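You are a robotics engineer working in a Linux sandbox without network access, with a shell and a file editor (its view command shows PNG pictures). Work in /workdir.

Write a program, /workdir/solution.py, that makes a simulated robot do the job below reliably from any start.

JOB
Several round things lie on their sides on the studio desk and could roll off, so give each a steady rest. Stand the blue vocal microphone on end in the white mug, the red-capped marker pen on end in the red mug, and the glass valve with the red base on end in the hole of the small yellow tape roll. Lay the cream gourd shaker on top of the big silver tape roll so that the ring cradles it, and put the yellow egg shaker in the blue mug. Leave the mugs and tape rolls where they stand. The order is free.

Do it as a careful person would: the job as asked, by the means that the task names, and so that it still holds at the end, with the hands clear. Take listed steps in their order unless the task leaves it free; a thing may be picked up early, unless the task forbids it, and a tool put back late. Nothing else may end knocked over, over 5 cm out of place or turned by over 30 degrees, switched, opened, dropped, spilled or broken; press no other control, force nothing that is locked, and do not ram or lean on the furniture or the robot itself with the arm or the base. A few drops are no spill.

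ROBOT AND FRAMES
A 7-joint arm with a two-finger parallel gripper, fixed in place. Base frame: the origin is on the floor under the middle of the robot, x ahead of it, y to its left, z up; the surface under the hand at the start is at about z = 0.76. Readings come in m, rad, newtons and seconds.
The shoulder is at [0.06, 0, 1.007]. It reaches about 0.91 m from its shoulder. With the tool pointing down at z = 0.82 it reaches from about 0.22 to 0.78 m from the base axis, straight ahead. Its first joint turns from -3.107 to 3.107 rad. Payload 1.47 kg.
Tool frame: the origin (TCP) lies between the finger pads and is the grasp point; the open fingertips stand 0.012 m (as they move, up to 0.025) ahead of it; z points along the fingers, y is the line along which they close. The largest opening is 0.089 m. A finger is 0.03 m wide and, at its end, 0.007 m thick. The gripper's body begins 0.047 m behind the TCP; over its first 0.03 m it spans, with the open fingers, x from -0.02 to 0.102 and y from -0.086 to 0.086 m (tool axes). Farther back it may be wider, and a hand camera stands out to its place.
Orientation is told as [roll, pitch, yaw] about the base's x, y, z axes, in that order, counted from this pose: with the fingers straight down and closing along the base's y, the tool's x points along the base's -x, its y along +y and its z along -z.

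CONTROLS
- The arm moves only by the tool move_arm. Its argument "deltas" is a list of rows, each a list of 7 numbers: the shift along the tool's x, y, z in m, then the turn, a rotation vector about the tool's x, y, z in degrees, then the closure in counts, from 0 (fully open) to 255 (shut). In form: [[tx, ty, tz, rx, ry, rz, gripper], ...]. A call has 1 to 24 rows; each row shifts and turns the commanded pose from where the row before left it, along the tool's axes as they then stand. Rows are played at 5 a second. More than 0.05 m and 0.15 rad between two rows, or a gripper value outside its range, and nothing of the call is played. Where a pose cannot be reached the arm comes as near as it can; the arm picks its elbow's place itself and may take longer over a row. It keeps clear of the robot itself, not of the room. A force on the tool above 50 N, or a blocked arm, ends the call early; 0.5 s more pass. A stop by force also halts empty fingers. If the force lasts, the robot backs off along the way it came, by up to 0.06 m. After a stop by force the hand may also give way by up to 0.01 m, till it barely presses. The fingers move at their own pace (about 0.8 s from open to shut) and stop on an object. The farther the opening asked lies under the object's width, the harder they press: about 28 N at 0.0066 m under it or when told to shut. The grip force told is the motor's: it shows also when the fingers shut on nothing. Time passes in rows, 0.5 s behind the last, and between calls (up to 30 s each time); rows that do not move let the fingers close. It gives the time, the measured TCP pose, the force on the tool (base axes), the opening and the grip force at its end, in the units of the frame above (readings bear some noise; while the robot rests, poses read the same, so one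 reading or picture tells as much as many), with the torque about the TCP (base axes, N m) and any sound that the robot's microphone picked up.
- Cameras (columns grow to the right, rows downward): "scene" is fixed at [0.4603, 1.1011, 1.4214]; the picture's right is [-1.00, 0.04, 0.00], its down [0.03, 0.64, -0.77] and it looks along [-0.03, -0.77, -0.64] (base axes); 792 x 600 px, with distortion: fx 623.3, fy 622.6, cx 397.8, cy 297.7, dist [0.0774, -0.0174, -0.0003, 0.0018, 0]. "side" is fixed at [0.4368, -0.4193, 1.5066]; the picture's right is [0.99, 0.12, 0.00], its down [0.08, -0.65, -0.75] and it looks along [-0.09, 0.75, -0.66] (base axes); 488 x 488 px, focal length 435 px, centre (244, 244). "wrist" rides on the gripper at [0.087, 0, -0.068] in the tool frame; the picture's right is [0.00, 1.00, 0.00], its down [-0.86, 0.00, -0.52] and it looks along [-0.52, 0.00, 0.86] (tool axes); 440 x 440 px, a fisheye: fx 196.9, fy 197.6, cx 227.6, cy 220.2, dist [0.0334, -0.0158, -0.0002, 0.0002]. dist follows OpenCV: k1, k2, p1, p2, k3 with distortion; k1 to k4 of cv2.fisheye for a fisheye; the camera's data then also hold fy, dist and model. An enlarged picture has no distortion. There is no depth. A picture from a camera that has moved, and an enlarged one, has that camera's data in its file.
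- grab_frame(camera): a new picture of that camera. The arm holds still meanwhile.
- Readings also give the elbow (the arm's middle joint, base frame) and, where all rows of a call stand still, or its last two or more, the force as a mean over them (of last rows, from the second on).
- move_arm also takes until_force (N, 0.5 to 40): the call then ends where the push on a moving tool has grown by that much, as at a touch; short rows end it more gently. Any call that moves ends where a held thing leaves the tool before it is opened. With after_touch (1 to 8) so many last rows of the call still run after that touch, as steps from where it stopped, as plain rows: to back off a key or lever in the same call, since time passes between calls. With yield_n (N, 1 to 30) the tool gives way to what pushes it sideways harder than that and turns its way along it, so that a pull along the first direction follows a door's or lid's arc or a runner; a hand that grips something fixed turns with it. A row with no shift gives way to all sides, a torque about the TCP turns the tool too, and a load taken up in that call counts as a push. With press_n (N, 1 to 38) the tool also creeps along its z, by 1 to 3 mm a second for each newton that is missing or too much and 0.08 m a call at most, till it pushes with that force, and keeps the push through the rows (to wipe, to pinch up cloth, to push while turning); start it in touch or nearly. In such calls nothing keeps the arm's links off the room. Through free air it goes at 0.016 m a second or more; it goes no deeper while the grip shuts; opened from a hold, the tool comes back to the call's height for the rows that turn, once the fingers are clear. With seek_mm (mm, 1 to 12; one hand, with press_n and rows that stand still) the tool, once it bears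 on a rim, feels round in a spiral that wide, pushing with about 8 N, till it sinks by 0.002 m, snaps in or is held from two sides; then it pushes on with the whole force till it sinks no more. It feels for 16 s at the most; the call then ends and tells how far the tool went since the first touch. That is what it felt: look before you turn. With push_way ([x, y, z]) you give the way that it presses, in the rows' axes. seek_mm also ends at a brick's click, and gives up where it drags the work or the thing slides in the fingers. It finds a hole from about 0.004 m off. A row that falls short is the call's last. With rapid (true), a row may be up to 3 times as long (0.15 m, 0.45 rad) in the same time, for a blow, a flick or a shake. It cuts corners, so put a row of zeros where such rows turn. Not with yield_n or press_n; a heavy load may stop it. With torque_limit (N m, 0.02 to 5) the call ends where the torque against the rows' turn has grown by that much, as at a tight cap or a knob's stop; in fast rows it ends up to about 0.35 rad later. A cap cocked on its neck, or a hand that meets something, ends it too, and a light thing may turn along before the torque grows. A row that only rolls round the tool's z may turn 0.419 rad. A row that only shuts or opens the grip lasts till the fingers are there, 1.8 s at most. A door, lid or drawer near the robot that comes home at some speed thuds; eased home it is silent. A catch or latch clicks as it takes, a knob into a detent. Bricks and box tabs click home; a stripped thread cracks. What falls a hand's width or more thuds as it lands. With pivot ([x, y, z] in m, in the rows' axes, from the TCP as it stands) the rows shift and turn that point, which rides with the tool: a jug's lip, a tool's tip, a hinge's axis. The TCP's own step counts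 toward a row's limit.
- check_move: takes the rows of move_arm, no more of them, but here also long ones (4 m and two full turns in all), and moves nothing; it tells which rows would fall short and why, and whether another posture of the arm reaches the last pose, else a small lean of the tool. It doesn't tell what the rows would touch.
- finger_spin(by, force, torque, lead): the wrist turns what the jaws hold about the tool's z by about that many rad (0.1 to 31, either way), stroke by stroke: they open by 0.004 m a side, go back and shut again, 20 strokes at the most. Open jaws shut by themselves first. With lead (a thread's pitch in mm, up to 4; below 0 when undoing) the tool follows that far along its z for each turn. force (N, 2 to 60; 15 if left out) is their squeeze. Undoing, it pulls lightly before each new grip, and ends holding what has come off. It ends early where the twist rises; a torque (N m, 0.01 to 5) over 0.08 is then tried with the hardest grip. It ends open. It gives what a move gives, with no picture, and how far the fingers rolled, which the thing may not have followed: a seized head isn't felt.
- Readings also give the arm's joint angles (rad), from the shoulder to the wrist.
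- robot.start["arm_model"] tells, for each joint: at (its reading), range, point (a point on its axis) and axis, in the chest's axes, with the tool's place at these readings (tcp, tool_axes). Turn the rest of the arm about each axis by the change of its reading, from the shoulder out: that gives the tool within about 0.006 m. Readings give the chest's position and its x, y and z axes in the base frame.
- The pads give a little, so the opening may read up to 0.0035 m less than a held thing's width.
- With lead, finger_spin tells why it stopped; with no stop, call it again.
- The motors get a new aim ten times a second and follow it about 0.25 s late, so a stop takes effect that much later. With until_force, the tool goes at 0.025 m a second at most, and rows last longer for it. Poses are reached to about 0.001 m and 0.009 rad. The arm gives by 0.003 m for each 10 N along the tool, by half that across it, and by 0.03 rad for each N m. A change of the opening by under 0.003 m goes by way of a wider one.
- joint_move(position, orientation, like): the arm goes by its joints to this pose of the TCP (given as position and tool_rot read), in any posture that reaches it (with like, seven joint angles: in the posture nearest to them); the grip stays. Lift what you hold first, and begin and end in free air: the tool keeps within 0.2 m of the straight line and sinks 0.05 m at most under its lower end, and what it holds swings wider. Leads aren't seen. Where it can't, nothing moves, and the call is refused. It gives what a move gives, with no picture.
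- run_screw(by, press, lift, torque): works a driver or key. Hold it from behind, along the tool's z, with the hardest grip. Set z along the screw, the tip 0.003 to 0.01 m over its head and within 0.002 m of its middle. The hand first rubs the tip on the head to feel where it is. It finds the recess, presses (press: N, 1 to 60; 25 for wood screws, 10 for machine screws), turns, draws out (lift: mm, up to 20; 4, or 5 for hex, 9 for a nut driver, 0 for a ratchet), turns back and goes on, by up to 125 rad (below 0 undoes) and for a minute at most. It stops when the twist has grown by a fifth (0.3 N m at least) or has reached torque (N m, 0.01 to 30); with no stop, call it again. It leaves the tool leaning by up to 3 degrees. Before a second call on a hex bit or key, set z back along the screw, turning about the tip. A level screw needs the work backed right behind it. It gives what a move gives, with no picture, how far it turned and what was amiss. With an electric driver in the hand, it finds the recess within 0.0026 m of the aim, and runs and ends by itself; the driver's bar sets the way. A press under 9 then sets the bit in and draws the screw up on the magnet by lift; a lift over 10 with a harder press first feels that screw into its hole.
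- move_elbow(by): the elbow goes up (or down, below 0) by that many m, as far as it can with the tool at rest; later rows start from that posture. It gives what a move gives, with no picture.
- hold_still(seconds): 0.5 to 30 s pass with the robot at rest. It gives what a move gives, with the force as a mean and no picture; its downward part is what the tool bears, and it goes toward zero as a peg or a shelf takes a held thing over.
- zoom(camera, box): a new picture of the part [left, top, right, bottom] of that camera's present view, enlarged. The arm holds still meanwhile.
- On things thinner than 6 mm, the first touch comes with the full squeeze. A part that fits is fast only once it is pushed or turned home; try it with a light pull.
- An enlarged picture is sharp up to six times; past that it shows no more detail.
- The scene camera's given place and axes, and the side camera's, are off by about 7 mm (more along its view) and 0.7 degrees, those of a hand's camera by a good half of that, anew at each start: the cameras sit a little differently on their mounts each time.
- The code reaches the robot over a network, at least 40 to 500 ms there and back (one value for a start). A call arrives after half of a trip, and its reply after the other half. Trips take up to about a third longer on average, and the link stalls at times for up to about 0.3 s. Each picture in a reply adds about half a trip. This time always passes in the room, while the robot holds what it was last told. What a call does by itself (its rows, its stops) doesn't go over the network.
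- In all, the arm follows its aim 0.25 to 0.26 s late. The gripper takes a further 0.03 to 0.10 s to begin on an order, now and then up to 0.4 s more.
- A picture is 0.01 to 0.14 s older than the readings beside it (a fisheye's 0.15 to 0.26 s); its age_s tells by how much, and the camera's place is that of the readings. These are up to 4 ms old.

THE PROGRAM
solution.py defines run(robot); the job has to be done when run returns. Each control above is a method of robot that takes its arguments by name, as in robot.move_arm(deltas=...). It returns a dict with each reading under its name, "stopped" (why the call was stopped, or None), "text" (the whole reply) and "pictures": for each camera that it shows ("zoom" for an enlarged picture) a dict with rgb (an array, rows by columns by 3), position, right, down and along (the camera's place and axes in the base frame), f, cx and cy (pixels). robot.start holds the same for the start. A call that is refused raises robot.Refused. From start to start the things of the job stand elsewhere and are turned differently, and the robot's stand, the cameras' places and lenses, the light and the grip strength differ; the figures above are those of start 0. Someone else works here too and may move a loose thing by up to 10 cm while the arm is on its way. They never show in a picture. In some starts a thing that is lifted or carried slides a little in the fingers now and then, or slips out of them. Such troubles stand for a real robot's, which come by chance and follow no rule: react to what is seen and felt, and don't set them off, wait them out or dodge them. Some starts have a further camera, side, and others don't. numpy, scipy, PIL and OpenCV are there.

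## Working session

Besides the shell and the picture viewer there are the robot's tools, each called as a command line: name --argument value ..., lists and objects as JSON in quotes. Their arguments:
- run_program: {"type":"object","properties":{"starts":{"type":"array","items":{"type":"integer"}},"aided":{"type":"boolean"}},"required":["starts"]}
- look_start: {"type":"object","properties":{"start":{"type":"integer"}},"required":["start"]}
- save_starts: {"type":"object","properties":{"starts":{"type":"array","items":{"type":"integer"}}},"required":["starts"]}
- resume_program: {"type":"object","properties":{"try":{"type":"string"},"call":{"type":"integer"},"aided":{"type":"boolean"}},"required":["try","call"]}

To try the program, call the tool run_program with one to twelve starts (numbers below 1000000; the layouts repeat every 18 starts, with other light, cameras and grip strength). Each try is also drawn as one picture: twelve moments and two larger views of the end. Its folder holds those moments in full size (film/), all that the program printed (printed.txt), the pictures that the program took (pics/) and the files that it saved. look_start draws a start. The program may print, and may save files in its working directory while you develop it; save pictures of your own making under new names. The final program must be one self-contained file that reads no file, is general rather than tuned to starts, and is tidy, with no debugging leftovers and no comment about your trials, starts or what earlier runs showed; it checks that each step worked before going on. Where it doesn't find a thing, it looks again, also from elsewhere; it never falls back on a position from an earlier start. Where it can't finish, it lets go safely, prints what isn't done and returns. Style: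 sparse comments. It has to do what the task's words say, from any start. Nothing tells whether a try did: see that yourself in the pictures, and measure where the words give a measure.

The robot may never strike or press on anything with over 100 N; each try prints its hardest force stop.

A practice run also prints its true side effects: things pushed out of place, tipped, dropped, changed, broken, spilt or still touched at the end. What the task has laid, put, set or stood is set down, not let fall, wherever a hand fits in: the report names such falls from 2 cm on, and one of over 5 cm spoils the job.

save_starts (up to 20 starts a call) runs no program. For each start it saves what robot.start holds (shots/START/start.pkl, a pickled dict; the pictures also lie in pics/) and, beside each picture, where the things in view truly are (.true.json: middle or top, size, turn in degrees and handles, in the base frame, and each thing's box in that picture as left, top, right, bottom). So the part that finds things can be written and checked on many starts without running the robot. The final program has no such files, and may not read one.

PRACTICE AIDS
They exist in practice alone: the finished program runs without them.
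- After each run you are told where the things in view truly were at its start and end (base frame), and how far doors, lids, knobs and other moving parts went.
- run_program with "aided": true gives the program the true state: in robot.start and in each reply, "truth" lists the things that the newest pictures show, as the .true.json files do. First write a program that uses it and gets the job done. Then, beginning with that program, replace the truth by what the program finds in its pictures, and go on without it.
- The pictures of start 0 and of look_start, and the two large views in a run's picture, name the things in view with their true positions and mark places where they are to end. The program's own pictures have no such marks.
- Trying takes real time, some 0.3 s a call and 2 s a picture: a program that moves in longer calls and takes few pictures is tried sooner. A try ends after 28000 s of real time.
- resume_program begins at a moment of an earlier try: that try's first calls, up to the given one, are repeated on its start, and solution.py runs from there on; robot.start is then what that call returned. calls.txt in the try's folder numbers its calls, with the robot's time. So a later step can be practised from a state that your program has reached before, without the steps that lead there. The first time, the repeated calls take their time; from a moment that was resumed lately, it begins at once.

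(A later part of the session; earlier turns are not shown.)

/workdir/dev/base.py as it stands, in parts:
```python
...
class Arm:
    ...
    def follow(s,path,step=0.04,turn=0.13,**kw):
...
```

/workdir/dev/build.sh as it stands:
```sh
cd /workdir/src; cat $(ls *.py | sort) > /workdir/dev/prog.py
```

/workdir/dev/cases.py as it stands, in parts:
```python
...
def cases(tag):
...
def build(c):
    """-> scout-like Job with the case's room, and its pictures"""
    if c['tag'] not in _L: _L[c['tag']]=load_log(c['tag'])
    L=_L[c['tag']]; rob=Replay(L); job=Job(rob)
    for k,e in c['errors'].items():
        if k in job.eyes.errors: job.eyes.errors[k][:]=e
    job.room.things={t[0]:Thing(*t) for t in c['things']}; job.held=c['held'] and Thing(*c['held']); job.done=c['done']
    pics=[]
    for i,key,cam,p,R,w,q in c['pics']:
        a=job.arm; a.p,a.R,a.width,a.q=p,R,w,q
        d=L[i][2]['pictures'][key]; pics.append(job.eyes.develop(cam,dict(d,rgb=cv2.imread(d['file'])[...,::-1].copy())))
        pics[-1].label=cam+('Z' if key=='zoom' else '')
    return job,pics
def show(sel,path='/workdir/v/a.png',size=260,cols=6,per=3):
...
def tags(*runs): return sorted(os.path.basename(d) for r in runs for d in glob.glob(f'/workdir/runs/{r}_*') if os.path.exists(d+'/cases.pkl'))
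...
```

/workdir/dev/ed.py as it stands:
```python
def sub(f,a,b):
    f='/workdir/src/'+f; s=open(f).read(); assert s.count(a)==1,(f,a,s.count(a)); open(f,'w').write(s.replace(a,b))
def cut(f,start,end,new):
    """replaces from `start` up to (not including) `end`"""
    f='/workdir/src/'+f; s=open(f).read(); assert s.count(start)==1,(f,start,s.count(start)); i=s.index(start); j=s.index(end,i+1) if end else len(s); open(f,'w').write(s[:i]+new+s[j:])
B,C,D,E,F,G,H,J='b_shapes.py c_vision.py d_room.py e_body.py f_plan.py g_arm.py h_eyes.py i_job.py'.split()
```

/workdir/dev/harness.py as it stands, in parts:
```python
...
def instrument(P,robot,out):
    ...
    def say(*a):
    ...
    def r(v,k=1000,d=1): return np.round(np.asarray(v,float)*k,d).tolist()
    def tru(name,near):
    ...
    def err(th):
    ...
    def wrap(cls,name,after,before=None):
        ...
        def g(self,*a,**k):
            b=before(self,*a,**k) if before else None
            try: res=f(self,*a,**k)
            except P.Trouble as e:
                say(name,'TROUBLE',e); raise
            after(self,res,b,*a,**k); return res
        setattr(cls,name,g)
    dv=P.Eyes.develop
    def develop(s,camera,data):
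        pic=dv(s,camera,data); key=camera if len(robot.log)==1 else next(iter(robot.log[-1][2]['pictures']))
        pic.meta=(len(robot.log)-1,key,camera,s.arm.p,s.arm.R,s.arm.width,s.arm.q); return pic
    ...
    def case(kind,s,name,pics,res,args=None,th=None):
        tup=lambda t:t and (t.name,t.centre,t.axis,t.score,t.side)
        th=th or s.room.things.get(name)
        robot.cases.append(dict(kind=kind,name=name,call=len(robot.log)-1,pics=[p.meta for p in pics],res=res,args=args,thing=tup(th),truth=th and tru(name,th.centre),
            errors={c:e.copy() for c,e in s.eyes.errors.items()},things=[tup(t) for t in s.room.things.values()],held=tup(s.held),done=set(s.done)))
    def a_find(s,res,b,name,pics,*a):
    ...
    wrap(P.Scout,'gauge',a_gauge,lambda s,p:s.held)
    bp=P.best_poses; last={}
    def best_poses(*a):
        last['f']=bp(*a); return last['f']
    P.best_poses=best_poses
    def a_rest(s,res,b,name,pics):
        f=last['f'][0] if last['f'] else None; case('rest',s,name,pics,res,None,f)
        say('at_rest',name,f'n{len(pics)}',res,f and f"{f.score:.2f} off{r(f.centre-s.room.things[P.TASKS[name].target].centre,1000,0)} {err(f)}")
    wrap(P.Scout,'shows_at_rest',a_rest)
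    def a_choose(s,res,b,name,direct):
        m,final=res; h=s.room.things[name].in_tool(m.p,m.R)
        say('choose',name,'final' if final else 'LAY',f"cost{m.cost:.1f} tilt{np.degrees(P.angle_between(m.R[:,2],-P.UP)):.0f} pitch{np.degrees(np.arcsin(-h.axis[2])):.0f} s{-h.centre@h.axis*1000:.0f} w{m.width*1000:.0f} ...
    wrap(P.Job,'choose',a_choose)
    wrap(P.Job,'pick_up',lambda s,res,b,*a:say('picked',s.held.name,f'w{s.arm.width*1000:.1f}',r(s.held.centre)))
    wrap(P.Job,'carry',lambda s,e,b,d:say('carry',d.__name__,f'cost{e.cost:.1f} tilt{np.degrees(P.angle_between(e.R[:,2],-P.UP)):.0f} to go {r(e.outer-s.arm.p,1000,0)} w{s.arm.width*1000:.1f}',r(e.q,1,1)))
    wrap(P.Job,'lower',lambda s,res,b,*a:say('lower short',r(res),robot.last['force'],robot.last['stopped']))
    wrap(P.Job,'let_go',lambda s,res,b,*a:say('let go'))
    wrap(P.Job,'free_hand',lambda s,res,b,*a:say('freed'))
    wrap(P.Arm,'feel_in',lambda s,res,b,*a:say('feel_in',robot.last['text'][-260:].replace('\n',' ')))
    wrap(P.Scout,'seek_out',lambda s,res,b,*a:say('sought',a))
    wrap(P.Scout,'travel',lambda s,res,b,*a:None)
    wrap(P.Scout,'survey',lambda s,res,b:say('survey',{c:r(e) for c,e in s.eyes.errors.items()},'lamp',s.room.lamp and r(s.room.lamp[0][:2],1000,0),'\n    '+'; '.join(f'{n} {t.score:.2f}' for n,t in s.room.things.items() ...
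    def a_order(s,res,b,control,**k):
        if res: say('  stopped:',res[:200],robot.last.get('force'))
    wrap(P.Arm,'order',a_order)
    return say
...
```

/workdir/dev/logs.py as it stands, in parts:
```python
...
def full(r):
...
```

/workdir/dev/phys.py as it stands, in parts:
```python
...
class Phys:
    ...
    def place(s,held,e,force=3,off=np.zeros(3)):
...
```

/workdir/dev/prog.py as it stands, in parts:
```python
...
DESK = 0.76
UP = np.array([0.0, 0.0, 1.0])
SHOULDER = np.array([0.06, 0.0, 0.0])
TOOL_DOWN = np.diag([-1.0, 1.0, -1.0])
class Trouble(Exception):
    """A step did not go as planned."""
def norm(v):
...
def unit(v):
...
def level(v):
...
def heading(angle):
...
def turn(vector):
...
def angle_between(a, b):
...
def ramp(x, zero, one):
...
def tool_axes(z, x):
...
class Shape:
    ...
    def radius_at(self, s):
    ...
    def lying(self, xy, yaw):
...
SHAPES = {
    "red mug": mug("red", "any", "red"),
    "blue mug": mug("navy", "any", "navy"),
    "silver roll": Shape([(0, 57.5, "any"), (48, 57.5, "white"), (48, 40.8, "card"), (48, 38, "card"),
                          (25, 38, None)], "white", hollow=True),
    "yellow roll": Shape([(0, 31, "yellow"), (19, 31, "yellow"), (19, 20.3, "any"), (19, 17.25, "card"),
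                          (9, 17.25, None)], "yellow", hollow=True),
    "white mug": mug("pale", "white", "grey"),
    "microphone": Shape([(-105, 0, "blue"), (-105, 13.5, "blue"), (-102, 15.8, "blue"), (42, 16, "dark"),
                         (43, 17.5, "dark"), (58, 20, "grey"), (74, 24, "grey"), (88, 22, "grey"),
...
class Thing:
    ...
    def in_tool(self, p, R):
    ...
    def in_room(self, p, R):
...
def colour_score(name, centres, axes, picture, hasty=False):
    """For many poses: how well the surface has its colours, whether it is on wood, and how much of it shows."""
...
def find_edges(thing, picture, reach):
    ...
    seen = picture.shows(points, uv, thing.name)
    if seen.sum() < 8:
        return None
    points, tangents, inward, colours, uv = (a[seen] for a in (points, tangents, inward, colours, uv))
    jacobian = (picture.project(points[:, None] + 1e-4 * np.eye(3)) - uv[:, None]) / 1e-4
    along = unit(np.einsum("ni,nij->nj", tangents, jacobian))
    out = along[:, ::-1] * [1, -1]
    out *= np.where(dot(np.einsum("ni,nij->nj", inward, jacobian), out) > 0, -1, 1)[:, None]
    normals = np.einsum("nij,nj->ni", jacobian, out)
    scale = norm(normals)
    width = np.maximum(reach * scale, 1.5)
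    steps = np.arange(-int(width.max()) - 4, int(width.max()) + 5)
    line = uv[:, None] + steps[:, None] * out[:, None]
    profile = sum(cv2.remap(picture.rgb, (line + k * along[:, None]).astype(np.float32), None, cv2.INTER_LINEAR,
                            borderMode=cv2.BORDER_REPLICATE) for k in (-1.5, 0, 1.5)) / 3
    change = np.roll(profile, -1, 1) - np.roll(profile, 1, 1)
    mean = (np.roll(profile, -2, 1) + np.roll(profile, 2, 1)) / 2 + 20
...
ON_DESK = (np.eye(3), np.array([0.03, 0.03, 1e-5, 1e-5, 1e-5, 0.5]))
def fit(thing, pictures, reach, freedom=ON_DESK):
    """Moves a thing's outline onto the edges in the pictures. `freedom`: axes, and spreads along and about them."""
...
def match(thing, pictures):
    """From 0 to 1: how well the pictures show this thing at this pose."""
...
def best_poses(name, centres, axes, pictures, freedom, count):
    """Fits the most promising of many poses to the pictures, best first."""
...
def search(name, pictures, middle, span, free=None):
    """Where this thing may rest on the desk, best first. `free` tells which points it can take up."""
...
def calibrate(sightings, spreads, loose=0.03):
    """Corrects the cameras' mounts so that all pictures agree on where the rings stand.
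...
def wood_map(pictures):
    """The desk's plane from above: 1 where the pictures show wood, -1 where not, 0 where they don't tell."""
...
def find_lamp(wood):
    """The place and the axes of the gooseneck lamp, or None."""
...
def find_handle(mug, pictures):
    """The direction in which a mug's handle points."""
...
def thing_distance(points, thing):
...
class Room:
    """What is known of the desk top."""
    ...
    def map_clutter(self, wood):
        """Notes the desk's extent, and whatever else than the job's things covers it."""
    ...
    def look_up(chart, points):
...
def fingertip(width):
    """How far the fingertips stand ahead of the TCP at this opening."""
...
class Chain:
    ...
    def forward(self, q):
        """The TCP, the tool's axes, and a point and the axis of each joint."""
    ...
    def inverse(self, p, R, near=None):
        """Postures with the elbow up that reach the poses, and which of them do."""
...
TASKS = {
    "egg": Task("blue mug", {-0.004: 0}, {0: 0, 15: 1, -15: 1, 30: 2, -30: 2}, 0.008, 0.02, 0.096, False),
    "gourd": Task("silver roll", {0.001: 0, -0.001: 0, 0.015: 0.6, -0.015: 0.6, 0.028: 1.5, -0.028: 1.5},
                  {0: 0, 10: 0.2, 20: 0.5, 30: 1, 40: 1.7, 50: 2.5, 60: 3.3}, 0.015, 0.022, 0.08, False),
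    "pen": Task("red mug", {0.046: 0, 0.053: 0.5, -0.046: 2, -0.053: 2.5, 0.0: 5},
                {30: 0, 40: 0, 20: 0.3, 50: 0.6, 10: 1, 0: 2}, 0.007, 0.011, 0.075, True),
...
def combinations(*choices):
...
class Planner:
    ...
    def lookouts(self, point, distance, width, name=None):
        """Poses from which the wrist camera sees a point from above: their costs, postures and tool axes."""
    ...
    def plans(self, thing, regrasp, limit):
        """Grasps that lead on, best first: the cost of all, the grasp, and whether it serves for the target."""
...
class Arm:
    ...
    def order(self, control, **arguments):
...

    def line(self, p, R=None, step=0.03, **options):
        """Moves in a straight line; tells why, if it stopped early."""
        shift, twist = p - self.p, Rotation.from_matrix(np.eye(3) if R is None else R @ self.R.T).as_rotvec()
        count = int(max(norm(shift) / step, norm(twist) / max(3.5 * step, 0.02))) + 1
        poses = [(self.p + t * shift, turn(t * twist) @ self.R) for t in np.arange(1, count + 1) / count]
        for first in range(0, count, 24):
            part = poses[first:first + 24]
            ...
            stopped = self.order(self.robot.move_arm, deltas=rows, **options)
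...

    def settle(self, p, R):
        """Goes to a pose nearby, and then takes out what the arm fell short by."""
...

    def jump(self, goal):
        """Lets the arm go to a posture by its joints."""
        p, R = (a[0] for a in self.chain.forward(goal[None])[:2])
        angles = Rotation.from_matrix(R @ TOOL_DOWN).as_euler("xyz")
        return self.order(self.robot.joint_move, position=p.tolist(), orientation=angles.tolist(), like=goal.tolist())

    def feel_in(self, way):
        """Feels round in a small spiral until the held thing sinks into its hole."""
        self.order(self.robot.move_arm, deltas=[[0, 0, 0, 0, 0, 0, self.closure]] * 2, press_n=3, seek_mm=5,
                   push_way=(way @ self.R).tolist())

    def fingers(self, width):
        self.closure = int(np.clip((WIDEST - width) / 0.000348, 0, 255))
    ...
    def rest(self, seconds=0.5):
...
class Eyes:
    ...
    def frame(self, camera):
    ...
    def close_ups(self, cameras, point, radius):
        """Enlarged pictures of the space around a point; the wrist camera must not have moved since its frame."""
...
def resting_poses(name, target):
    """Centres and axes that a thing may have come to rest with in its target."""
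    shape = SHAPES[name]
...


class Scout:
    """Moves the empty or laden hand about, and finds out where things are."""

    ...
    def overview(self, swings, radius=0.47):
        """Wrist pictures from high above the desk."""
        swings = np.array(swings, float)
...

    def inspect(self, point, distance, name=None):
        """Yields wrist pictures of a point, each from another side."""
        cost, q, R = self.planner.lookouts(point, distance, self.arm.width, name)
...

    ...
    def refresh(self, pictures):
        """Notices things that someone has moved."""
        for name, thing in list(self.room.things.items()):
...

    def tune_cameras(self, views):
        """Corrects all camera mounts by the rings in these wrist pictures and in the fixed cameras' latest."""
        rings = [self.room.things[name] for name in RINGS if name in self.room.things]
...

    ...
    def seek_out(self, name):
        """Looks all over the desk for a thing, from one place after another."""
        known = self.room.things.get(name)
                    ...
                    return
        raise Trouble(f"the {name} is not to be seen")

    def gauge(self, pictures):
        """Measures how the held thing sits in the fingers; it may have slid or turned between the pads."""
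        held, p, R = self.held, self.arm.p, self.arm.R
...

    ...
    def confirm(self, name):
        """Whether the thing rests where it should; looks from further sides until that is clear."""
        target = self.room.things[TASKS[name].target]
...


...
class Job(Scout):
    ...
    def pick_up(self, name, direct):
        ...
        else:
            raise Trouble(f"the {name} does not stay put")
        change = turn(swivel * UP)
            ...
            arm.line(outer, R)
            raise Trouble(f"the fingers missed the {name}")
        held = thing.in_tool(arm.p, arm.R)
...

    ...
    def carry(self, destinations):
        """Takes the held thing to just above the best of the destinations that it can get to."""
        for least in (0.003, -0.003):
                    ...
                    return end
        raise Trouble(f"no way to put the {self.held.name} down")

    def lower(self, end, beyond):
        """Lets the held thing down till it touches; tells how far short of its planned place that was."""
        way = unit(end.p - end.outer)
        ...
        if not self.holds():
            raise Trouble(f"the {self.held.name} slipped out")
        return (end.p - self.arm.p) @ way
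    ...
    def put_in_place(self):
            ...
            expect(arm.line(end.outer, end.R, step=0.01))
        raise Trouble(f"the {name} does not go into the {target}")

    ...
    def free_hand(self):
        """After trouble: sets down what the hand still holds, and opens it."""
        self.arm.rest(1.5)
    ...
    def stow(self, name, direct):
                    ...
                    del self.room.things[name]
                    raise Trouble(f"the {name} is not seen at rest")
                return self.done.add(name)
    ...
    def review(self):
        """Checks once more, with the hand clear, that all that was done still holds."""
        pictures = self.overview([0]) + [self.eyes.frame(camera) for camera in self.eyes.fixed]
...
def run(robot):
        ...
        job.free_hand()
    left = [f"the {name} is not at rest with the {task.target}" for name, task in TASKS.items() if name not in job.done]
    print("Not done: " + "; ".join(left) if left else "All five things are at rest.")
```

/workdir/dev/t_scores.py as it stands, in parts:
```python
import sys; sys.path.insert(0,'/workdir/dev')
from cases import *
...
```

```bash
cd /workdir; cp src/i_job.py dev/i_job_old.py; cat > src/i_job.py <<'EOF'
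# ---------------------------------------------------------------- keeping track of the things

RINGS = [name for name, shape in SHAPES.items() if shape.hollow]
SURE, STILL = 0.42, 0.22   # the least match for a thing in a new place, and for one where it is expected
MOUNT_ERROR = np.array([0.004, 0.004, 0.009, 0.007, 0.007, 0.007])
LOOSE = (np.eye(3), np.array([0.01, 0.01, 0.004, 0.15, 0.15, 0.3]))
IN_FINGERS = np.array([0.01, 0.001, 0.01, 0.01, 0.2, 0.01])


def expect(stopped):
    if stopped:
        raise Trouble(stopped)


def laid_flat(thing):
    centre, axis = thing.shape.lying(thing.centre[:2], np.arctan2(thing.axis[1], thing.axis[0]))
    return Thing(thing.name, centre, axis, thing.score)


def resting_poses(name, target):
    """Centres and axes that a thing may have come to rest with in its target."""
    shape = SHAPES[name]
    if name == "valve":
        lean, yaw = combinations(np.radians([0, 15, 28]), np.radians(np.arange(0, 360, 20)))
        axes = unit(UP + np.tan(lean)[:, None] * heading(yaw))
        return target.centre + 0.012 * UP + 0.036 * axes, axes
    if not TASKS[name].stands:
        x, y, yaw = combinations([-0.012, 0, 0.012], [-0.012, 0, 0.012], np.radians(np.arange(0, 360, 20)))
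        height = 0.029 if name == "egg" else 0.082
        return target.centre + np.column_stack([x, y, np.full(len(x), height)]), heading(yaw)
    play = target.shape.bore - shape.radius_at(0.0)
    slide, lean, yaw = combinations(np.linspace(0, play, 4), [0, 1], np.radians(np.arange(0, 360, 15)))
    axes = unit((lean * (play + slide))[:, None] * heading(yaw) + 0.095 * UP)
    centres = target.centre + 0.008 * UP - slide[:, None] * heading(yaw) - shape.foot * axes
    return (np.vstack([centres, centres]), np.vstack([axes, -axes])) if name == "pen" else (centres, axes)


def propped_poses(name, middle):
    """Centres and axes of a thing near this point that has only one end on the desk."""
    shape, steps = SHAPES[name], np.linspace(-0.05, 0.05, 11)
    x, y, yaw, tilt = combinations(steps, steps, np.radians(np.arange(0, 360, 15)),
                                   np.radians([12, 25, 40, 60, 80, -12, -25, -40, -60, -80]))
    height = shape.rest * np.cos(tilt) + np.maximum(-shape.foot * np.sin(tilt), -shape.top * np.sin(tilt))
    axes = unit(heading(yaw) + np.tan(tilt)[:, None] * UP)
    return level(middle) + np.column_stack([x, y, DESK + height]), axes


def is_at_rest(thing, target):
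    task, offset = TASKS[thing.name], thing.centre - target.centre
    if thing.name == "valve":
        return norm(level(offset)) < 0.007 and offset[2] < task.floor + 0.005 and thing.axis[2] > 0.98
    if thing.name == "gourd":
        return norm(level(offset)) < 0.022 and abs(offset[2] - task.floor) < 0.012
    return norm(level(offset)) < target.shape.bore + 0.005 and offset[2] < task.floor + 0.012


class Scout:
    """Moves the empty or laden hand about, and finds out where things are."""

    def __init__(self, robot):
        self.arm, self.room = Arm(robot), Room()
        self.eyes, self.planner = Eyes(self.arm, self.room), Planner(self.arm.chain, self.room)
        self.held, self.done, self.lost = None, set(), set(SHAPES)
        scene = self.eyes.latest["scene"]
        aim = scene.told + scene.told_axes[2] * (DESK - scene.told[2]) / scene.told_axes[2, 2]
        self.bearing = np.arctan2(aim[1], aim[0] - SHOULDER[0])

    def travel(self, goal):
        """Goes to a posture if there is a clear way to it."""
        route = self.planner.route(self.arm.q, goal, self.arm.width, self.held)
        for posture in route or []:
            expect(self.arm.jump(posture))
        return route is not None

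    def overview(self, swings, radius=0.47):
        """Wrist pictures from high above the desk."""
        swings = np.array(swings, float)
        p = SHOULDER + radius * heading(self.bearing + 0.4 * swings) + 1.18 * UP
        q, ok = self.arm.chain.inverse(p, tool_axes(0 * p - UP, heading(self.bearing + 1.7 * swings)))
        postures = q[ok] if self.arm.q[6] * q[0, 6] > 0 else q[ok][::-1]
        return [self.eyes.frame("wrist") for posture in postures if self.travel(posture)] or [self.eyes.frame("wrist")]

    def inspect(self, point, distance, name=None):
        """Yields wrist pictures of a point, each from another side."""
        cost, q, R = self.planner.lookouts(point, distance, self.arm.width, name)
        for _ in range(min(len(q), 4)):
            k = np.argmin(cost + travel(self.arm.q, q))
            cost = cost + 3 * ramp(angle_between(R[:, :, 0], R[k, :, 0]), 2.2, 0)
            if self.travel(q[k]):
                yield self.eyes.frame("wrist")

    def note(self, thing):
        self.room.things[thing.name] = thing
        self.lost.discard(thing.name)

    def in_hand(self, name):
        return self.held is not None and self.held.name == name

    def candidates(self, name, pictures, middle, span):
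        """The best place on the desk for a thing, apart from the others; there may be none."""
        radius = SHAPES[name].radius
        others = [other for other in self.room.things.values()
                  if other.name not in self.done | self.lost | {name} and not self.in_hand(other.name)]

        def free(centres):
            gaps = [norm(level(centres - other.centre)) - other.shape.radius if other.shape.hollow
                    else thing_distance(level(centres) + other.centre[2] * UP, other) for other in others]
            if self.room.inland is not None:
                gaps.append(self.room.look_up(self.room.inland, centres) + 0.5 * radius - 0.001)
            return np.min(gaps + [np.ones(len(centres))], 0) > 0.5 * radius

        return search(name, pictures, middle, span, free)[:1]

    def find(self, name, pictures, middle=None, span=0.13):
        """Looks for a thing where it was and around, and notes where it is if the pictures show it well enough."""
        known, found = self.room.things.get(name), []
        if known is not None:
            flat = abs(known.centre[2] - DESK - known.shape.rest) < 0.002
            found = [fit(known, pictures, 0.004, ON_DESK if flat else LOOSE)]
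        if not found or found[0].score < 0.55:
            for other in self.candidates(name, pictures, known.centre if middle is None else middle, span):
                if not found or other.score > found[0].score + 0.05:
                    found.insert(0, other)
        for thing in found:
            moved = name in self.lost or norm(thing.centre - known.centre) > 0.015
            if thing.score > (SURE if moved else STILL):
                self.note(thing)
                if "mug" in name and moved:
                    self.room.handles[name] = find_handle(thing, pictures)
                return True
        return False

    def refresh(self, pictures):
        """Notices things that someone has moved."""
        for name, thing in list(self.room.things.items()):
            if name in self.done or self.in_hand(name):
                continue
            seen = sum(colour_score(name, thing.centre[None], thing.axis[None], picture)[2][0] for picture in pictures)
            if seen > 0.5 and match(thing, pictures) < 0.28:
                self.find(name, pictures)

    def tune_cameras(self, views):
        """Corrects all camera mounts by the rings in these wrist pictures and in the fixed cameras' latest."""
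        rings = [self.room.things[name] for name in RINGS if name not in self.lost]
        sightings = [(view, fit(ring, [view], 0.006)) for view in views for ring in rings]
        for camera in self.eyes.fixed:
            picture = self.eyes.latest[camera]
            sightings += [(picture, seen) for ring in rings
                          for seen in search(ring.name, [picture], ring.centre, 0.05)[:1]]
        sightings = [(picture, ring) for picture, ring in sightings if ring.score > 0.33]
        if sightings:
            spreads = [(error, MOUNT_ERROR * (0.55 if camera == "wrist" else 1))
                       for camera, error in self.eyes.errors.items()]
            self.room.things.update(calibrate(sightings, spreads))

    def survey(self):
        expect(self.arm.line(level(self.arm.p) + max(self.arm.p[2], 1.18) * UP))
        views = self.overview([-1, 0, 1])
        for name in RINGS:
            self.find(name, views, SHOULDER, 1.05)
        self.tune_cameras(views)
        pictures = views + [self.eyes.latest[camera] for camera in self.eyes.fixed]
        for name in [name for name, ring in self.room.things.items() if match(ring, pictures) < 0.55]:
            del self.room.things[name]
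            self.room.handles.pop(name, None)
            self.lost.add(name)
        self.room.map_clutter(wood_map(pictures))
        for name in SHAPES:
            if name in self.lost:
                self.find(name, pictures, SHOULDER, 1.05)
        for name in self.room.handles:
            self.room.handles[name] = find_handle(self.room.things[name], pictures)
        wood = wood_map(pictures)
        self.room.lamp = find_lamp(wood)
        self.room.map_clutter(wood)
        if "yellow roll" not in self.lost:
            near = islice(self.inspect(self.room.things["yellow roll"].centre, 0.22, "yellow roll"), 2)
            self.tune_cameras(views + list(near))
        for name in [name for name in SHAPES if name in self.lost]:
            if self.seek_out(name):
                self.room.map_clutter(wood)

    def examine(self, name, point):
        """Looks for a thing around a point from close by; it may stand or lean on something."""
        pictures = list(islice(self.inspect(point, 0.25, name), 2)) + self.eyes.close_ups(self.eyes.fixed, point, 0.14)
        if not pictures or self.find(name, pictures, point):
            return bool(pictures)
        if name in TASKS:
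            for thing in best_poses(name, *propped_poses(name, point), pictures, LOOSE, 5)[:1]:
                if thing.score > SURE:
                    self.note(thing)
        return name not in self.lost

    def seek_out(self, name):
        """Looks all over the desk for a thing, from one place after another."""
        self.lost.add(name)
        hints = [self.room.things[name]] if name in self.room.things else []
        for swings, radius in (([0], 0.47), ([-0.7, 0.7], 0.38), ([-1.6, 1.6], 0.45)):
            pictures = self.overview(swings, radius) + [self.eyes.frame(camera) for camera in self.eyes.fixed]
            if self.find(name, pictures, SHOULDER, 1.05):
                return True
            if name in TASKS and TASKS[name].target not in self.lost and self.spot_in_target(name, pictures, SURE):
                return True
            hints += self.candidates(name, pictures, SHOULDER, 1.05)
            while hints:
                if self.examine(name, hints.pop().centre):
                    return True
        return False

    def gauge(self, pictures):
        """Measures how the held thing sits in the fingers; it may have slid or turned between the pads."""
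        held, p, R = self.held, self.arm.p, self.arm.R
        pad = np.array([0, 0, fingertip(self.arm.width) - 0.012])
        along, across, twist = combinations(np.linspace(-0.03, 0.03, 13), [-0.007, 0, 0.007],
                                            np.radians(np.arange(-48, 49, 8)))
        turns = turn(twist[:, None] * [0, 1, 0])
        offsets = held.centre - pad + np.outer(along, held.axis) + np.outer(across, np.cross([0, 1, 0], held.axis))
        centres = p + (pad + np.einsum("nij,nj->ni", turns, offsets)) @ R.T
        best = fit(held.in_room(p, R), pictures, 0.004, (R, IN_FINGERS))
        for other in best_poses(held.name, centres, turns @ held.axis @ R.T, pictures, (R, IN_FINGERS), 3)[:1]:
            if other.score > max(best.score + 0.04 + 0.15 * angle_between(other.axis, best.axis), 0.3):
                best = replace(other, side=best.side)
        if best.score > STILL:
            self.held = best.in_tool(p, R)
            self.note(best)

    def spot_in_target(self, name, pictures, least):
        """Looks for a thing in its target; notes where it is, and whether it rests there as it should."""
        target = self.room.things[TASKS[name].target]
        for thing in best_poses(name, *resting_poses(name, target), pictures, LOOSE, 4)[:1]:
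            if is_at_rest(thing, target) and thing.score > least:
                self.done.add(name)
            if thing.score > (least if is_at_rest(thing, target) else SURE):
                self.note(thing)
                return True
        return False

    def confirm(self, name, pictures):
        """Whether the thing rests where it should; looks from further sides until that is clear."""
        target = self.room.things[TASKS[name].target]
        spot = target.centre + {"egg": 0.05, "pen": 0.12, "microphone": 0.14}.get(name, TASKS[name].floor) * UP
        self.done.discard(name)
        self.lost.add(name)
        self.spot_in_target(name, pictures + self.eyes.close_ups(self.eyes.fixed, spot, 0.11), 0.3)
        for view in islice(self.inspect(spot, 0.24, name), 0 if name in self.done else 2):
            self.spot_in_target(name, [view] + self.eyes.close_ups(self.eyes.errors, spot, 0.11), 0.26)
            if name in self.done:
                break
        return name in self.done


# ---------------------------------------------------------------- the job

class Job(Scout):
    def approach(self, name, regrasp, limit):
        """Goes to just before the best grasp; gives it, and whether it allows to put the thing in its place."""
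        for _, grasp, final in self.planner.plans(self.room.things[name], regrasp, limit)[:6]:
            self.arm.fingers(grasp.width)
            if self.travel(grasp.q):
                return grasp, final
        raise Trouble(f"no good way to take the {name}")

    def locate(self, name):
        if name in self.lost and not self.seek_out(name):
            raise Trouble(f"the {name} is not to be seen")

    def line_up(self, name, regrasp, limit):
        """Approaches a thing until a last look shows it where the grasp expects it."""
        for _ in range(4):
            planned = self.room.things[name]
            grasp, final = self.approach(name, regrasp, limit)
            pictures = [self.eyes.frame("wrist"), self.eyes.frame("scene")]
            if not (self.find(name, pictures)
                    or self.find(name, self.eyes.close_ups(self.eyes.errors, planned.centre, 0.14))):
                self.lost.add(name)
                raise Trouble(f"the {name} is gone from its place")
            self.refresh(pictures)
            thing = self.room.things[name]
            swivel = np.arcsin(np.cross(planned.axis, thing.axis)[2]) * np.sign(planned.axis @ thing.axis)
            turned = angle_between(planned.axis, thing.axis) if TASKS[name].stands else abs(swivel)
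            if norm(thing.centre - planned.centre) < 0.008 and turned < (0.4 if name == "egg" else 0.12):
                change = turn(swivel * UP)
                p, outer, away = (thing.centre + change @ (point - planned.centre)
                                  for point in (grasp.p, grasp.outer, grasp.away))
                return replace(grasp, p=p, R=change @ grasp.R, outer=outer, away=away), final
        raise Trouble(f"the {name} does not stay put")

    def pick_up(self, name, regrasp, limit):
        """Takes a thing; tells whether this grasp allows to put it in its place."""
        arm = self.arm
        grasp, final = self.line_up(name, regrasp, limit)
        thing = self.room.things[name]
        expect(arm.settle(grasp.outer, grasp.R))
        arm.line(grasp.p, grasp.R, step=0.005, until_force=8)
        arrived = norm(arm.p - grasp.p) < 0.004
        if arrived:
            arm.fingers(0)
        if not (arrived and -0.007 < arm.width - 2 * thing.shape.radius_at(0.0) < 0.012):
            arm.fingers(grasp.width)
            arm.line(grasp.outer, grasp.R)
            self.lost.add(name)
            raise Trouble(f"the fingers missed the {name}" if arrived else f"the way to the {name} is blocked")
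        held = thing.in_tool(arm.p, arm.R)
        self.held = replace(held, centre=held.centre * [1, 0, 1], axis=unit(held.axis * [1, 0, 1]))
        expect(arm.line(grasp.away, grasp.R, step=0.01))
        return final

    def holds(self):
        return self.held is not None and self.arm.width > self.held.shape.radius

    def carry(self, destinations):
        """Takes the held thing to just above the best of the destinations that it can get to."""
        arm = self.arm

        def here(end):
            return norm(end.outer - arm.p) < 0.03 and np.abs(end.R - arm.R).max() < 0.2

        if not self.holds():
            raise Trouble(f"the {self.held.name} slipped out")
        ends = sorted(destinations(self.held, arm.width),
                      key=lambda end: end.cost + 2 * travel(arm.q, end.q) - here(end))
        for end in ends[:2] + ends[2:30:4]:
            if here(end) or self.travel(end.q):
                expect(arm.settle(end.outer, end.R))
                self.note(self.held.in_room(arm.p, arm.R))
                return end
        raise Trouble(f"no way to put the {self.held.name} down")

    def lower(self, end):
        """Lets the held thing down till it touches; tells how far short of its planned place that was."""
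        arm, way = self.arm, unit(end.p - end.outer)
        if not arm.line(end.p - 0.013 * way, end.R, step=0.005, until_force=4):
            arm.line(end.p + 0.04 * way, end.R, step=0.0012, until_force=2.5)
        if not self.holds():
            raise Trouble(f"the {self.held.name} slipped out")
        short = (end.p - arm.p) @ way
        self.note(self.held.in_room(arm.p, arm.R))
        return short

    def seat_valve(self, end, short):
        """Feels for the hole if the valve's base may be on the roll's rim; tells how far short it is then."""
        if not 0.003 < short < 0.015:
            return short
        self.arm.feel_in(-UP)
        sunk = short - (self.arm.p - end.p) @ UP
        return 0.0 if sunk > 0.004 else short - sunk

    def let_go(self, end):
        arm = self.arm
        self.note(self.held.in_room(arm.p, arm.R))
        self.held = None
        arm.fingers(arm.width + 0.005)
        if end.width > arm.width + 0.003:
            arm.fingers(end.width)
        arm.line(arm.p + end.away - end.p, step=0.01)

    def put_in_place(self):
        arm, name, things = self.arm, self.held.name, self.room.things
        target = TASKS[name].target
        self.carry(self.planner.placings)
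        for _ in range(6):
            spot = (things[name].centre + things[target].centre + 0.05 * UP) / 2
            pictures = [self.eyes.frame("wrist")] + self.eyes.close_ups(
                self.eyes.fixed, spot, 0.18 if name == "microphone" else 0.13)
            self.gauge(pictures)
            if not self.find(target, pictures):
                self.find(target, [self.eyes.frame(camera) for camera in self.eyes.errors])
            looked_from, aim = arm.p, things[target].centre
            end = self.carry(self.planner.placings)
            if norm(arm.p - looked_from) > 0.02:
                continue
            short = self.seat_valve(end, self.lower(end)) if name == "valve" else self.lower(end)
            self.refresh([self.eyes.frame("wrist"), self.eyes.frame("scene")])
            early = {"valve": 0.0045, "gourd": 0.013}.get(name, 0.018)
            if -0.036 < short < early and norm(things[target].centre - aim) < 0.015 and self.holds():
                return self.let_go(end)
            expect(arm.line(end.outer, end.R, step=0.01))
            self.note(self.held.in_room(arm.p, arm.R))
        raise Trouble(f"the {name} does not go into the {target}")

    def lay_down(self):
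        name = self.held.name
        self.carry(self.planner.layings)
        self.gauge([self.eyes.frame("wrist")] + self.eyes.close_ups(self.eyes.fixed, self.arm.p, 0.15))
        end = self.carry(self.planner.layings)
        self.lower(end)
        self.let_go(end)
        self.note(laid_flat(self.room.things[name]))
        if not self.find(name, [self.eyes.frame("wrist"), self.eyes.frame("scene")]):
            self.lost.add(name)

    def free_hand(self):
        """After trouble: sets down what the hand still holds, and opens it."""
        arm = self.arm
        arm.rest(1.5)
        if self.holds():
            try:
                self.lay_down()
            except Trouble:
                if self.holds():
                    arm.line(level(arm.p) + DESK * UP, step=0.003, until_force=4)
        if self.held is not None:
            self.note(laid_flat(self.held.in_room(arm.p, arm.R)))
            self.lost.add(self.held.name)
            self.held = None
            arm.fingers(arm.width + 0.02)
            arm.line(arm.p + 0.04 * UP - 0.03 * arm.R[:, 2], step=0.005, until_force=10)

    def stow(self, name, limit):
        self.locate(TASKS[name].target)
        self.locate(name)
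        if name in self.done:
            return
        if not self.pick_up(name, True, limit):
            self.lay_down()
            self.locate(name)
            self.pick_up(name, False, np.inf)
        self.put_in_place()
        if not self.confirm(name, [self.eyes.frame("wrist")]):
            raise Trouble(f"the {name} is not seen at rest")

    def attempt(self, step, *arguments):
        try:
            step(*arguments)
        except (Trouble, ValueError, self.arm.robot.Refused) as trouble:
            print(f"Trouble: {trouble}")
            self.free_hand()

    def review(self):
        """Checks once more, with the hand clear, that all that was done still holds."""
        pictures = self.overview([0]) + [self.eyes.frame(camera) for camera in self.eyes.fixed]
        self.refresh(pictures)
        for name in sorted(self.done):
            if match(self.room.things[name], pictures) < 0.35 or name == "valve":
                self.confirm(name, pictures)
        self.overview([0])

    def work(self):
        self.attempt(self.survey)
        for lap in range(4):
            for name, task in TASKS.items():
                # Things that are hard to get at wait until their neighbours are out of the way.
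                limit = 5.5 if lap == 0 and task.stands else np.inf
                for _ in range(2):
                    if name not in self.done:
                        self.attempt(self.stow, name, limit)
            self.attempt(self.review)
            if self.done == set(TASKS):
                return


def run(robot):
    job = Job(robot)
    job.work()
    left = [f"the {name} is not at rest with the {task.target}" for name, task in TASKS.items() if name not in job.done]
    print("Not done: " + "; ".join(left) if left else "All five things are at rest.")
EOF
python - <<'E'
import sys; sys.path.insert(0,'/workdir/dev')
from ed import *
cut(G,"    def line(self","    def settle(",'''    def follow(self, poses, **options):
        """Moves through poses that lie close together; tells why, if it stopped early."""
        for first in range(0, len(poses), 24):
            part = poses[first:first + 24]
            rows = [[*((p1 - p0) @ R0).tolist(), *Rotation.from_matrix(R0.T @ R1).as_rotvec(degrees=True).tolist(),
                     self.closure] for (p0, R0), (p1, R1) in zip([(self.p, self.R)] + part, part)]
            stopped = self.order(self.robot.move_arm, deltas=rows, **options)
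            if stopped or norm(self.p - part[-1][0]) > 0.012:
                return stopped or "fell short"
        return None

    def line(self, p, R=None, step=0.03, **options):
        shift, twist = p - self.p, Rotation.from_matrix(np.eye(3) if R is None else R @ self.R.T).as_rotvec()
        count = int(max(norm(shift) / step, norm(twist) / max(3.5 * step, 0.02))) + 1
        return self.follow([(self.p + t * shift, turn(t * twist) @ self.R) for t in np.arange(1, count + 1) / count],
                           **options)

''')
cut(G,"    def jump(self","    def feel_in(",'''    def jump(self, goal):
        """Lets the arm go to a posture by its joints; where it refuses, leads the tool along the same way."""
        p, R = self.chain.forward(np.linspace(self.q, goal, int(np.abs(goal - self.q).sum() / 0.06) + 2))[:2]
        angles = Rotation.from_matrix(R[-1] @ TOOL_DOWN).as_euler("xyz")
        try:
            reply = self.robot.joint_move(position=p[-1].tolist(), orientation=angles.tolist(), like=goal.tolist())
        except self.robot.Refused:
            return self.follow(list(zip(p[1:], R[1:])))
        self.note(reply)
        return reply["stopped"]

''')
E
sh dev/build.sh; python -c "
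import sys; sys.path.insert(0,'dev'); import prog"; cat dev/logs.py dev/t_scores.py
```

```text
import sys,pickle,glob,os,cv2,numpy as np,json
sys.path.insert(0,'/workdir/dev')
def rundir(tag): return glob.glob(f'/workdir/runs/{tag}*')[0] if not os.path.isdir(f'/workdir/runs/{tag}') else f'/workdir/runs/{tag}'
def load_log(tag):
    d=rundir(tag); log=pickle.load(open(d+'/log.pkl','rb')); files=sorted(glob.glob(d+'/pics/*.png')); k=0
    for i,(n,a,r) in enumerate(log):
        if isinstance(r,str): continue
        if i==0:
            for c,p in r['pictures'].items(): p['file']=f'{d}/pics/000_{c}.png'
            files=[f for f in files if not os.path.basename(f).startswith('000_')]
        else:
            for c,p in r['pictures'].items(): p['file']=files[k]; k+=1
    return log
def full(r):
    r=dict(r); r['pictures']={c:dict(p,rgb=cv2.imread(p['file'])[...,::-1].copy()) for c,p in r['pictures'].items()}; return r
class End(BaseException): pass
class Replay:
    class Refused(Exception): pass
    def __init__(s,log): s.log=log; s.i=0; s.start=s.last=full(log[0][2])
    def __getattr__(s,name):
        def call(**k):
            s.i+=1
            if s.i>=len(s.log) or s.log[s.i][0]!=name: raise End(f'{s.i} {name}')
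            r=s.log[s.i][2]
            if isinstance(r,str): raise s.Refused(r)
            s.last=full(r); return s.last
        return call
import sys; sys.path.insert(0,'/workdir/dev')
from cases import *
rng=np.random.default_rng(0)
def parts(t,pics):
    out=[]
    for p in pics:
        col,_,seen=colour_score(t.name,t.centre[None],t.axis[None],p); e=find_edges(t,p,0.0015)
        out.append((np.mean(np.exp(-0.5*(e.offsets/(0.0005+0.6*e.pixel))**2)*ramp(e.strength,0.15,0.55)),col[0],seen[0],e.pixel) if e else (0,0,0,1))
    return np.array(out)
R=[]
for tag in sys.argv[2:]:
    count={}
    for c in cases(tag):
        if c['kind']!='find' or c['call']<=10: continue
        t=true_thing(c); n=c['name']; key=(n,c['res'],len(c['pics'])); count[key]=count.get(key,0)+1
        if not t or count[key]>2: continue
        job,pics=build(c); job.room.things={k:v for k,v in job.room.things.items() if k==n or norm(v.centre-t.centre)>0.02}
        f=fit(t,pics,0.004); R.append((tag,c['call'],n,1,norm(f.centre-t.centre),parts(f,pics)))
        for k in range(3):
            for _ in range(50):
                d=rng.uniform(0.03,0.1)*heading(np.array(rng.uniform(0,7))); g=replace(t,centre=t.centre+d,axis=turn(rng.normal(0,.2)*UP)@t.axis)
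                if min(thing_distance(g.centre[None]+0.005*UP,o)[0] for o in job.room.things.values() if o.name!=n)>t.shape.radius: break
            f=fit(g,pics,0.004); R.append((tag,c['call'],n,0,norm(f.centre-t.centre),parts(f,pics)))
pickle.dump(R,open(sys.argv[1],'wb'))
```

```bash
cd /workdir; python - <<'E'
import sys; sys.path.insert(0,'/workdir/dev')
from ed import *
sub(G,".sum() / 0.06) + 2",".sum() / 0.045) + 2")
cut(J,"    def examine(self","    def seek_out(",'''    def examine(self, name, point):
        """Looks for a thing around a point from close by; it may stand or lean on something."""
        pictures = list(islice(self.inspect(point, 0.25, name), 2)) + self.eyes.close_ups(self.eyes.fixed, point, 0.14)
        if pictures and not self.find(name, pictures, point) and name in TASKS:
            for thing in best_poses(name, *propped_poses(name, point), pictures, LOOSE, 5)[:1]:
                if thing.score > SURE:
                    self.note(thing)
        return name not in self.lost

''')
cut(J,"    def stow(self","    def review(",'''    def stow(self, name, limit):
        target = TASKS[name].target
        self.locate(target)
        self.locate(name)
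        if is_at_rest(self.room.things[name], self.room.things[target]):
            return self.done.add(name)
        if not self.pick_up(name, True, limit):
            self.lay_down()
            self.locate(name)
            self.pick_up(name, False, np.inf)
        self.put_in_place()
        if not self.confirm(name, [self.eyes.frame("wrist")]):
            raise Trouble(f"the {name} is not seen at rest")

    def attempt(self, step, *arguments):
        try:
            step(*arguments)
        except (Trouble, ValueError) as trouble:
            print(f"Trouble: {trouble}")
            self.free_hand()
            return False
        return True

''')
sub(J,"        self.attempt(self.survey)\n","        if not any(self.attempt(self.survey) for _ in range(3)):\n            return\n")
sub(J,"            except Trouble:\n                if self.holds():","            except (Trouble, ValueError):\n                if self.holds():")
s=open('/workdir/dev/harness.py').read()
s=s.replace("""            except P.Trouble as e:
                say(name,'TROUBLE',e); raise
""","""            except P.Trouble as e:
                if not getattr(e,'said',0): say(name,'TROUBLE',e); e.said=1
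                raise
            except ValueError as e:
                if not getattr(e,'said',0): say(name,'BUG',e); traceback.print_exc(file=out); e.said=1
                raise
""")
s=s.replace("def a_rest(s,res,b,name,pics):","def a_rest(s,res,b,name,pics,least):").replace("'shows_at_rest',a_rest","'spot_in_target',a_rest").replace("say('at_rest',name,f'n{len(pics)}',res,","say('at_rest',name,f'n{len(pics)}',res,name in s.done,")
s=s.replace("def a_choose(s,res,b,name,direct):","def a_choose(s,res,b,name,*a):").replace("wrap(P.Job,'choose',a_choose)","wrap(P.Job,'approach',a_choose)\n    for n in ('stow','review'): wrap(P.Job,n,lambda *a:None)\n    wrap(P.Scout,'examine',lambda s,res,b,name,pt:say('examine',name,r(pt,1000,0),res,res and f'{s.room.things[name].score:.2f} '+err(s.room.things[name])))")
s=s.replace("say('sought',a)","say('sought',a,res)").replace("wrap(P.Scout,'travel',lambda s,res,b,*a:None)","wrap(P.Scout,'travel',lambda s,res,b,*a:res or say('no route'))")
s=s.replace("done=set(s.done)))","done=set(s.done),lost=set(s.lost),handles=dict(s.room.handles),lamp=s.room.lamp))")
s=s.replace("""for n,t in s.room.things.items())))""","""for n,t in s.room.things.items()),'handles',[(round(np.degrees(np.arctan2(h[1],h[0]))),(tru(n,s.room.things[n].centre) or {}).get('yaw')) for n,h in s.room.handles.items()]))""")
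open('/workdir/dev/harness.py','w').write(s)
s=open('/workdir/dev/cases.py').read()
s=s.replace("job.done=c['done']\n    pics=[]","job.done=set(c['done']); job.lost=set(c.get('lost',set(SHAPES)-set(job.room.things)))\n    pics=[]")
open('/workdir/dev/cases.py','w').write(s)
E
sh dev/build.sh
cat > dev/t_gauge.py <<'EOF'
import sys,time; sys.path.insert(0,'/workdir/dev')
from cases import *
rng=np.random.default_rng(1)
for tag in tags(*sys.argv[1:]):
    seen=set()
    for c in cases(tag):
        if c['kind']!='gauge' or not c['truth']: continue
        n=c['name']; key=(n,len(c['pics']))
        if key in seen: continue
        seen.add(key)
        job,pics=build(c); a=job.arm; prior=Thing(n,c['args'][0],c['args'][1],0,c['args'][2]); T=np.array(c['truth']['centre'])
        def go(prior,pics):
            job.held=prior; job.gauge(pics); return job.held
        ref=go(prior,pics); out=f"{tag[4:]} {c['call']} {n[:5]} {ref.score:.2f} e{norm(ref.in_room(a.p,a.R).centre-T)*1000:.0f} d{np.degrees(angle_between(ref.axis,prior.axis)):.0f} |"
        few=[p for p in pics if not p.label.startswith('side')]
        h=go(prior,few); out+=f" noside {h.score:.2f} {norm(h.centre-ref.centre)*1000:.0f}/{np.degrees(angle_between(h.axis,ref.axis)):.0f} |"
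        pad=np.array([0,0,fingertip(a.width)-0.012])
        for d,tw,ps in ((0.007,0,few),(0.015,8,few),(0.004,20,few),(0.012,14,pics)):
            M=turn(np.radians(tw)*rng.choice([-1,1])*np.array([0,1.,0])); way=unit(ref.axis*rng.choice([-1,1])+0.3*rng.normal()*np.cross([0,1,0],ref.axis))
            h=go(replace(ref,centre=pad+M@(ref.centre+d*way-pad),axis=M@ref.axis),ps)
            e,an=norm(h.centre-ref.centre)*1000,np.degrees(angle_between(h.axis,ref.axis))
            out+=f" {e:.0f}/{an:.0f}"+('!' if e>4 or (an>4 and n!='egg') else '')
        print(out,flush=True)
EOF
export OPENBLAS_NUM_THREADS=1; time timeout 560 python dev/t_gauge.py 014 015
```

```text
start0 32 egg 0.68 e2 d2 | noside 0.71 0/0 | 0/0 7/25! 1/2 1/12
start0 59 gourd 0.49 e3 d0 | noside 0.52 1/1 | 1/1 1/1 1/1 0/0
start0 110 pen 0.59 e2 d3 | noside 0.65 1/0 | 1/0 1/0 1/0 0/0
start0 135 micro 0.47 e5 d0 | noside 0.51 1/0 | 2/0 1/1 3/1 1/0
start0 159 valve 0.54 e1 d1 | noside 0.62 8/16 | 1/1 8/16! 12/23! 4/16!
start1 32 egg 0.69 e1 d2 | noside 0.51 3/0 | 3/2 3/2 3/1 1/1
start1 73 gourd 0.48 e1 d1 | noside 0.48 0/0 | 7/7! 8/8! 7/6! 7/7!
start1 112 micro 0.39 e4 d0 | noside 0.39 1/1 | 4/0 13/6! 13/6! 4/1
start1 140 valve 0.46 e2 d1 | noside 0.46 1/0 | 5/12! 14/7! 7/12! 9/16!
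start1 189 pen 0.38 e3 d0 | noside 0.38 0/0 | 2/1 17/8! 2/1 2/1
start11 32 egg 0.71 e1 d1 | noside 0.76 1/1 | 1/1 1/2 1/1 1/0
start11 78 pen 0.70 e1 d0 | noside 0.75 0/0 | 1/0 1/0 1/0 0/0
start11 103 micro 0.47 e2 d1 | noside 0.51 2/1 | 4/1! 2/1 2/1 0/0
start11 127 valve 0.63 e0 d1 | noside 0.60 0/0 | 0/0 0/0 4/7! 4/8!
start11 172 gourd 0.54 e2 d2 | noside 0.62 3/1 | 4/6! 10/8! 10/9! 11/11!
start13 32 egg 0.57 e2 d3 | noside 0.48 3/2 | 5/0! 3/10 2/21 0/0
start13 76 micro 0.52 e3 d1 | noside 0.32 1/2 | 5/1! 15/8! 8/20! 0/0
start13 101 valve 0.58 e3 d16 | noside 0.63 18/0 | 6/2! 7/12! 10/0! 2/5!
start13 178 pen 0.59 e4 d0 | noside 0.42 3/2 | 3/2 3/3 3/3 0/0
start2 95 gourd 0.46 e3 d1 | noside 0.46 0/0 | 0/0 0/0 0/0 7/6!
start2 122 pen 0.61 e1 d1 | noside 0.71 1/1 | 1/1 1/2 1/1 0/0
start2 153 micro 0.30 e3 d1 | noside 0.30 0/0 | 3/2 15/8! 3/3 15/14!
start2 175 valve 0.75 e1 d0 | noside 0.74 0/0 | 0/0 3/7! 3/7! 3/7!
start3 43 gourd 0.45 e2 d0 | noside 0.55 3/0 | 5/1! 6/1! 8/17! 1/0
start3 72 pen 0.39 e1 d0 | noside 0.41 0/1 | 2/2 2/2 2/2 0/0
start3 98 micro 0.39 e5 d1 | noside 0.39 0/0 | 0/0 16/8! 8/20! 12/14!
start3 123 valve 0.63 e1 d0 | noside 0.63 0/0 | 0/0 0/0 3/6! 6/16!
start3 192 egg 0.60 e2 d0 | noside 0.55 1/1 | 6/7! 2/5 3/21 1/6
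start5 103 pen 0.68 e2 d2 | noside 0.57 0/0 | 0/0 0/0 0/0 0/0
start5 128 micro 0.61 e2 d2 | noside 0.61 0/0 | 2/1 2/3 3/3 4/4!
start5 152 valve 0.67 e1 d0 | noside 0.66 0/0 | 0/0 0/0 3/0 0/0
start5 215 egg 0.66 e0 d3 | noside 0.66 0/0 | 0/1 8/59! 2/18 0/0
start5 293 micro 0.51 e4 d1 | noside 0.52 3/1 | 3/0 3/1 5/1! 0/0
start7 33 egg 0.77 e1 d0 | noside 0.71 2/0 | 2/0 2/9 2/5 0/1
start7 57 gourd 0.00 e5 d0 | noside 0.00 0/0 | 7/0! 15/8! 7/20! 11/14!
start7 87 pen 0.73 e2 d1 | noside 0.62 0/0 | 0/0 1/0 0/0 0/0
start7 112 micro 0.66 e2 d0 | noside 0.66 0/0 | 0/0 0/0 0/0 0/0
start7 135 valve 0.52 e8 d10 | noside 0.52 0/0 | 6/0! 8/1! 10/4! 0/0
start7 191 micro 0.50 e3 d1 | noside 0.43 1/0 | 2/1 1/1 1/1 0/0
real	3m29.747s
user	3m25.721s
sys	0m3.070s
```

```bash
cd /workdir; export OPENBLAS_NUM_THREADS=1; cat dev/draw.py; python - <<'E'
import sys; sys.path.insert(0,'/workdir/dev')
from cases import *
show([('014_start0',159,'valve'),('014_start1',140,'valve'),('015_start13',101,'valve'),('015_start3',123,'valve')],size=300,cols=6)
E
```

```text
import sys; sys.path.insert(0,'/workdir/dev')
from prog import *
def overlay(pic,things,size=300,rad=None,reach=0.0015,label=None):
    th=things[0]; uv=pic.project(th.centre+(0.5*th.shape.top*UP if th.shape.hollow else 0)); rad=rad or max(th.shape.top,th.shape.radius)*(0.9 if th.shape.hollow and th.shape.top>.06 else 1.35)
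    h=pic.focal[0]*rad/norm(th.centre-pic.position); k=size/(2*h)
    M=np.array([[k,0,size/2-k*uv[0]],[0,k,size/2-k*uv[1]]]); im=cv2.warpAffine(pic.rgb.clip(0,255).astype(np.uint8),M,(size,size),flags=cv2.INTER_CUBIC)
    for t,col in zip(things,[(0,255,0),(255,0,255),(0,255,255)]):
        P=contour(t,pic.position,0.004)[0]; u=pic.project(P); ok=pic.shows(P,u,t.name)
        for q in u[ok]*k+M[:,2]: cv2.circle(im,tuple(np.round(q).astype(int)),1,col,-1)
    cv2.putText(im,label or ' '.join(f'{match(t,[pic]):.2f}' for t in things),(3,15),0,0.5,(0,255,255),1)
    return im
```

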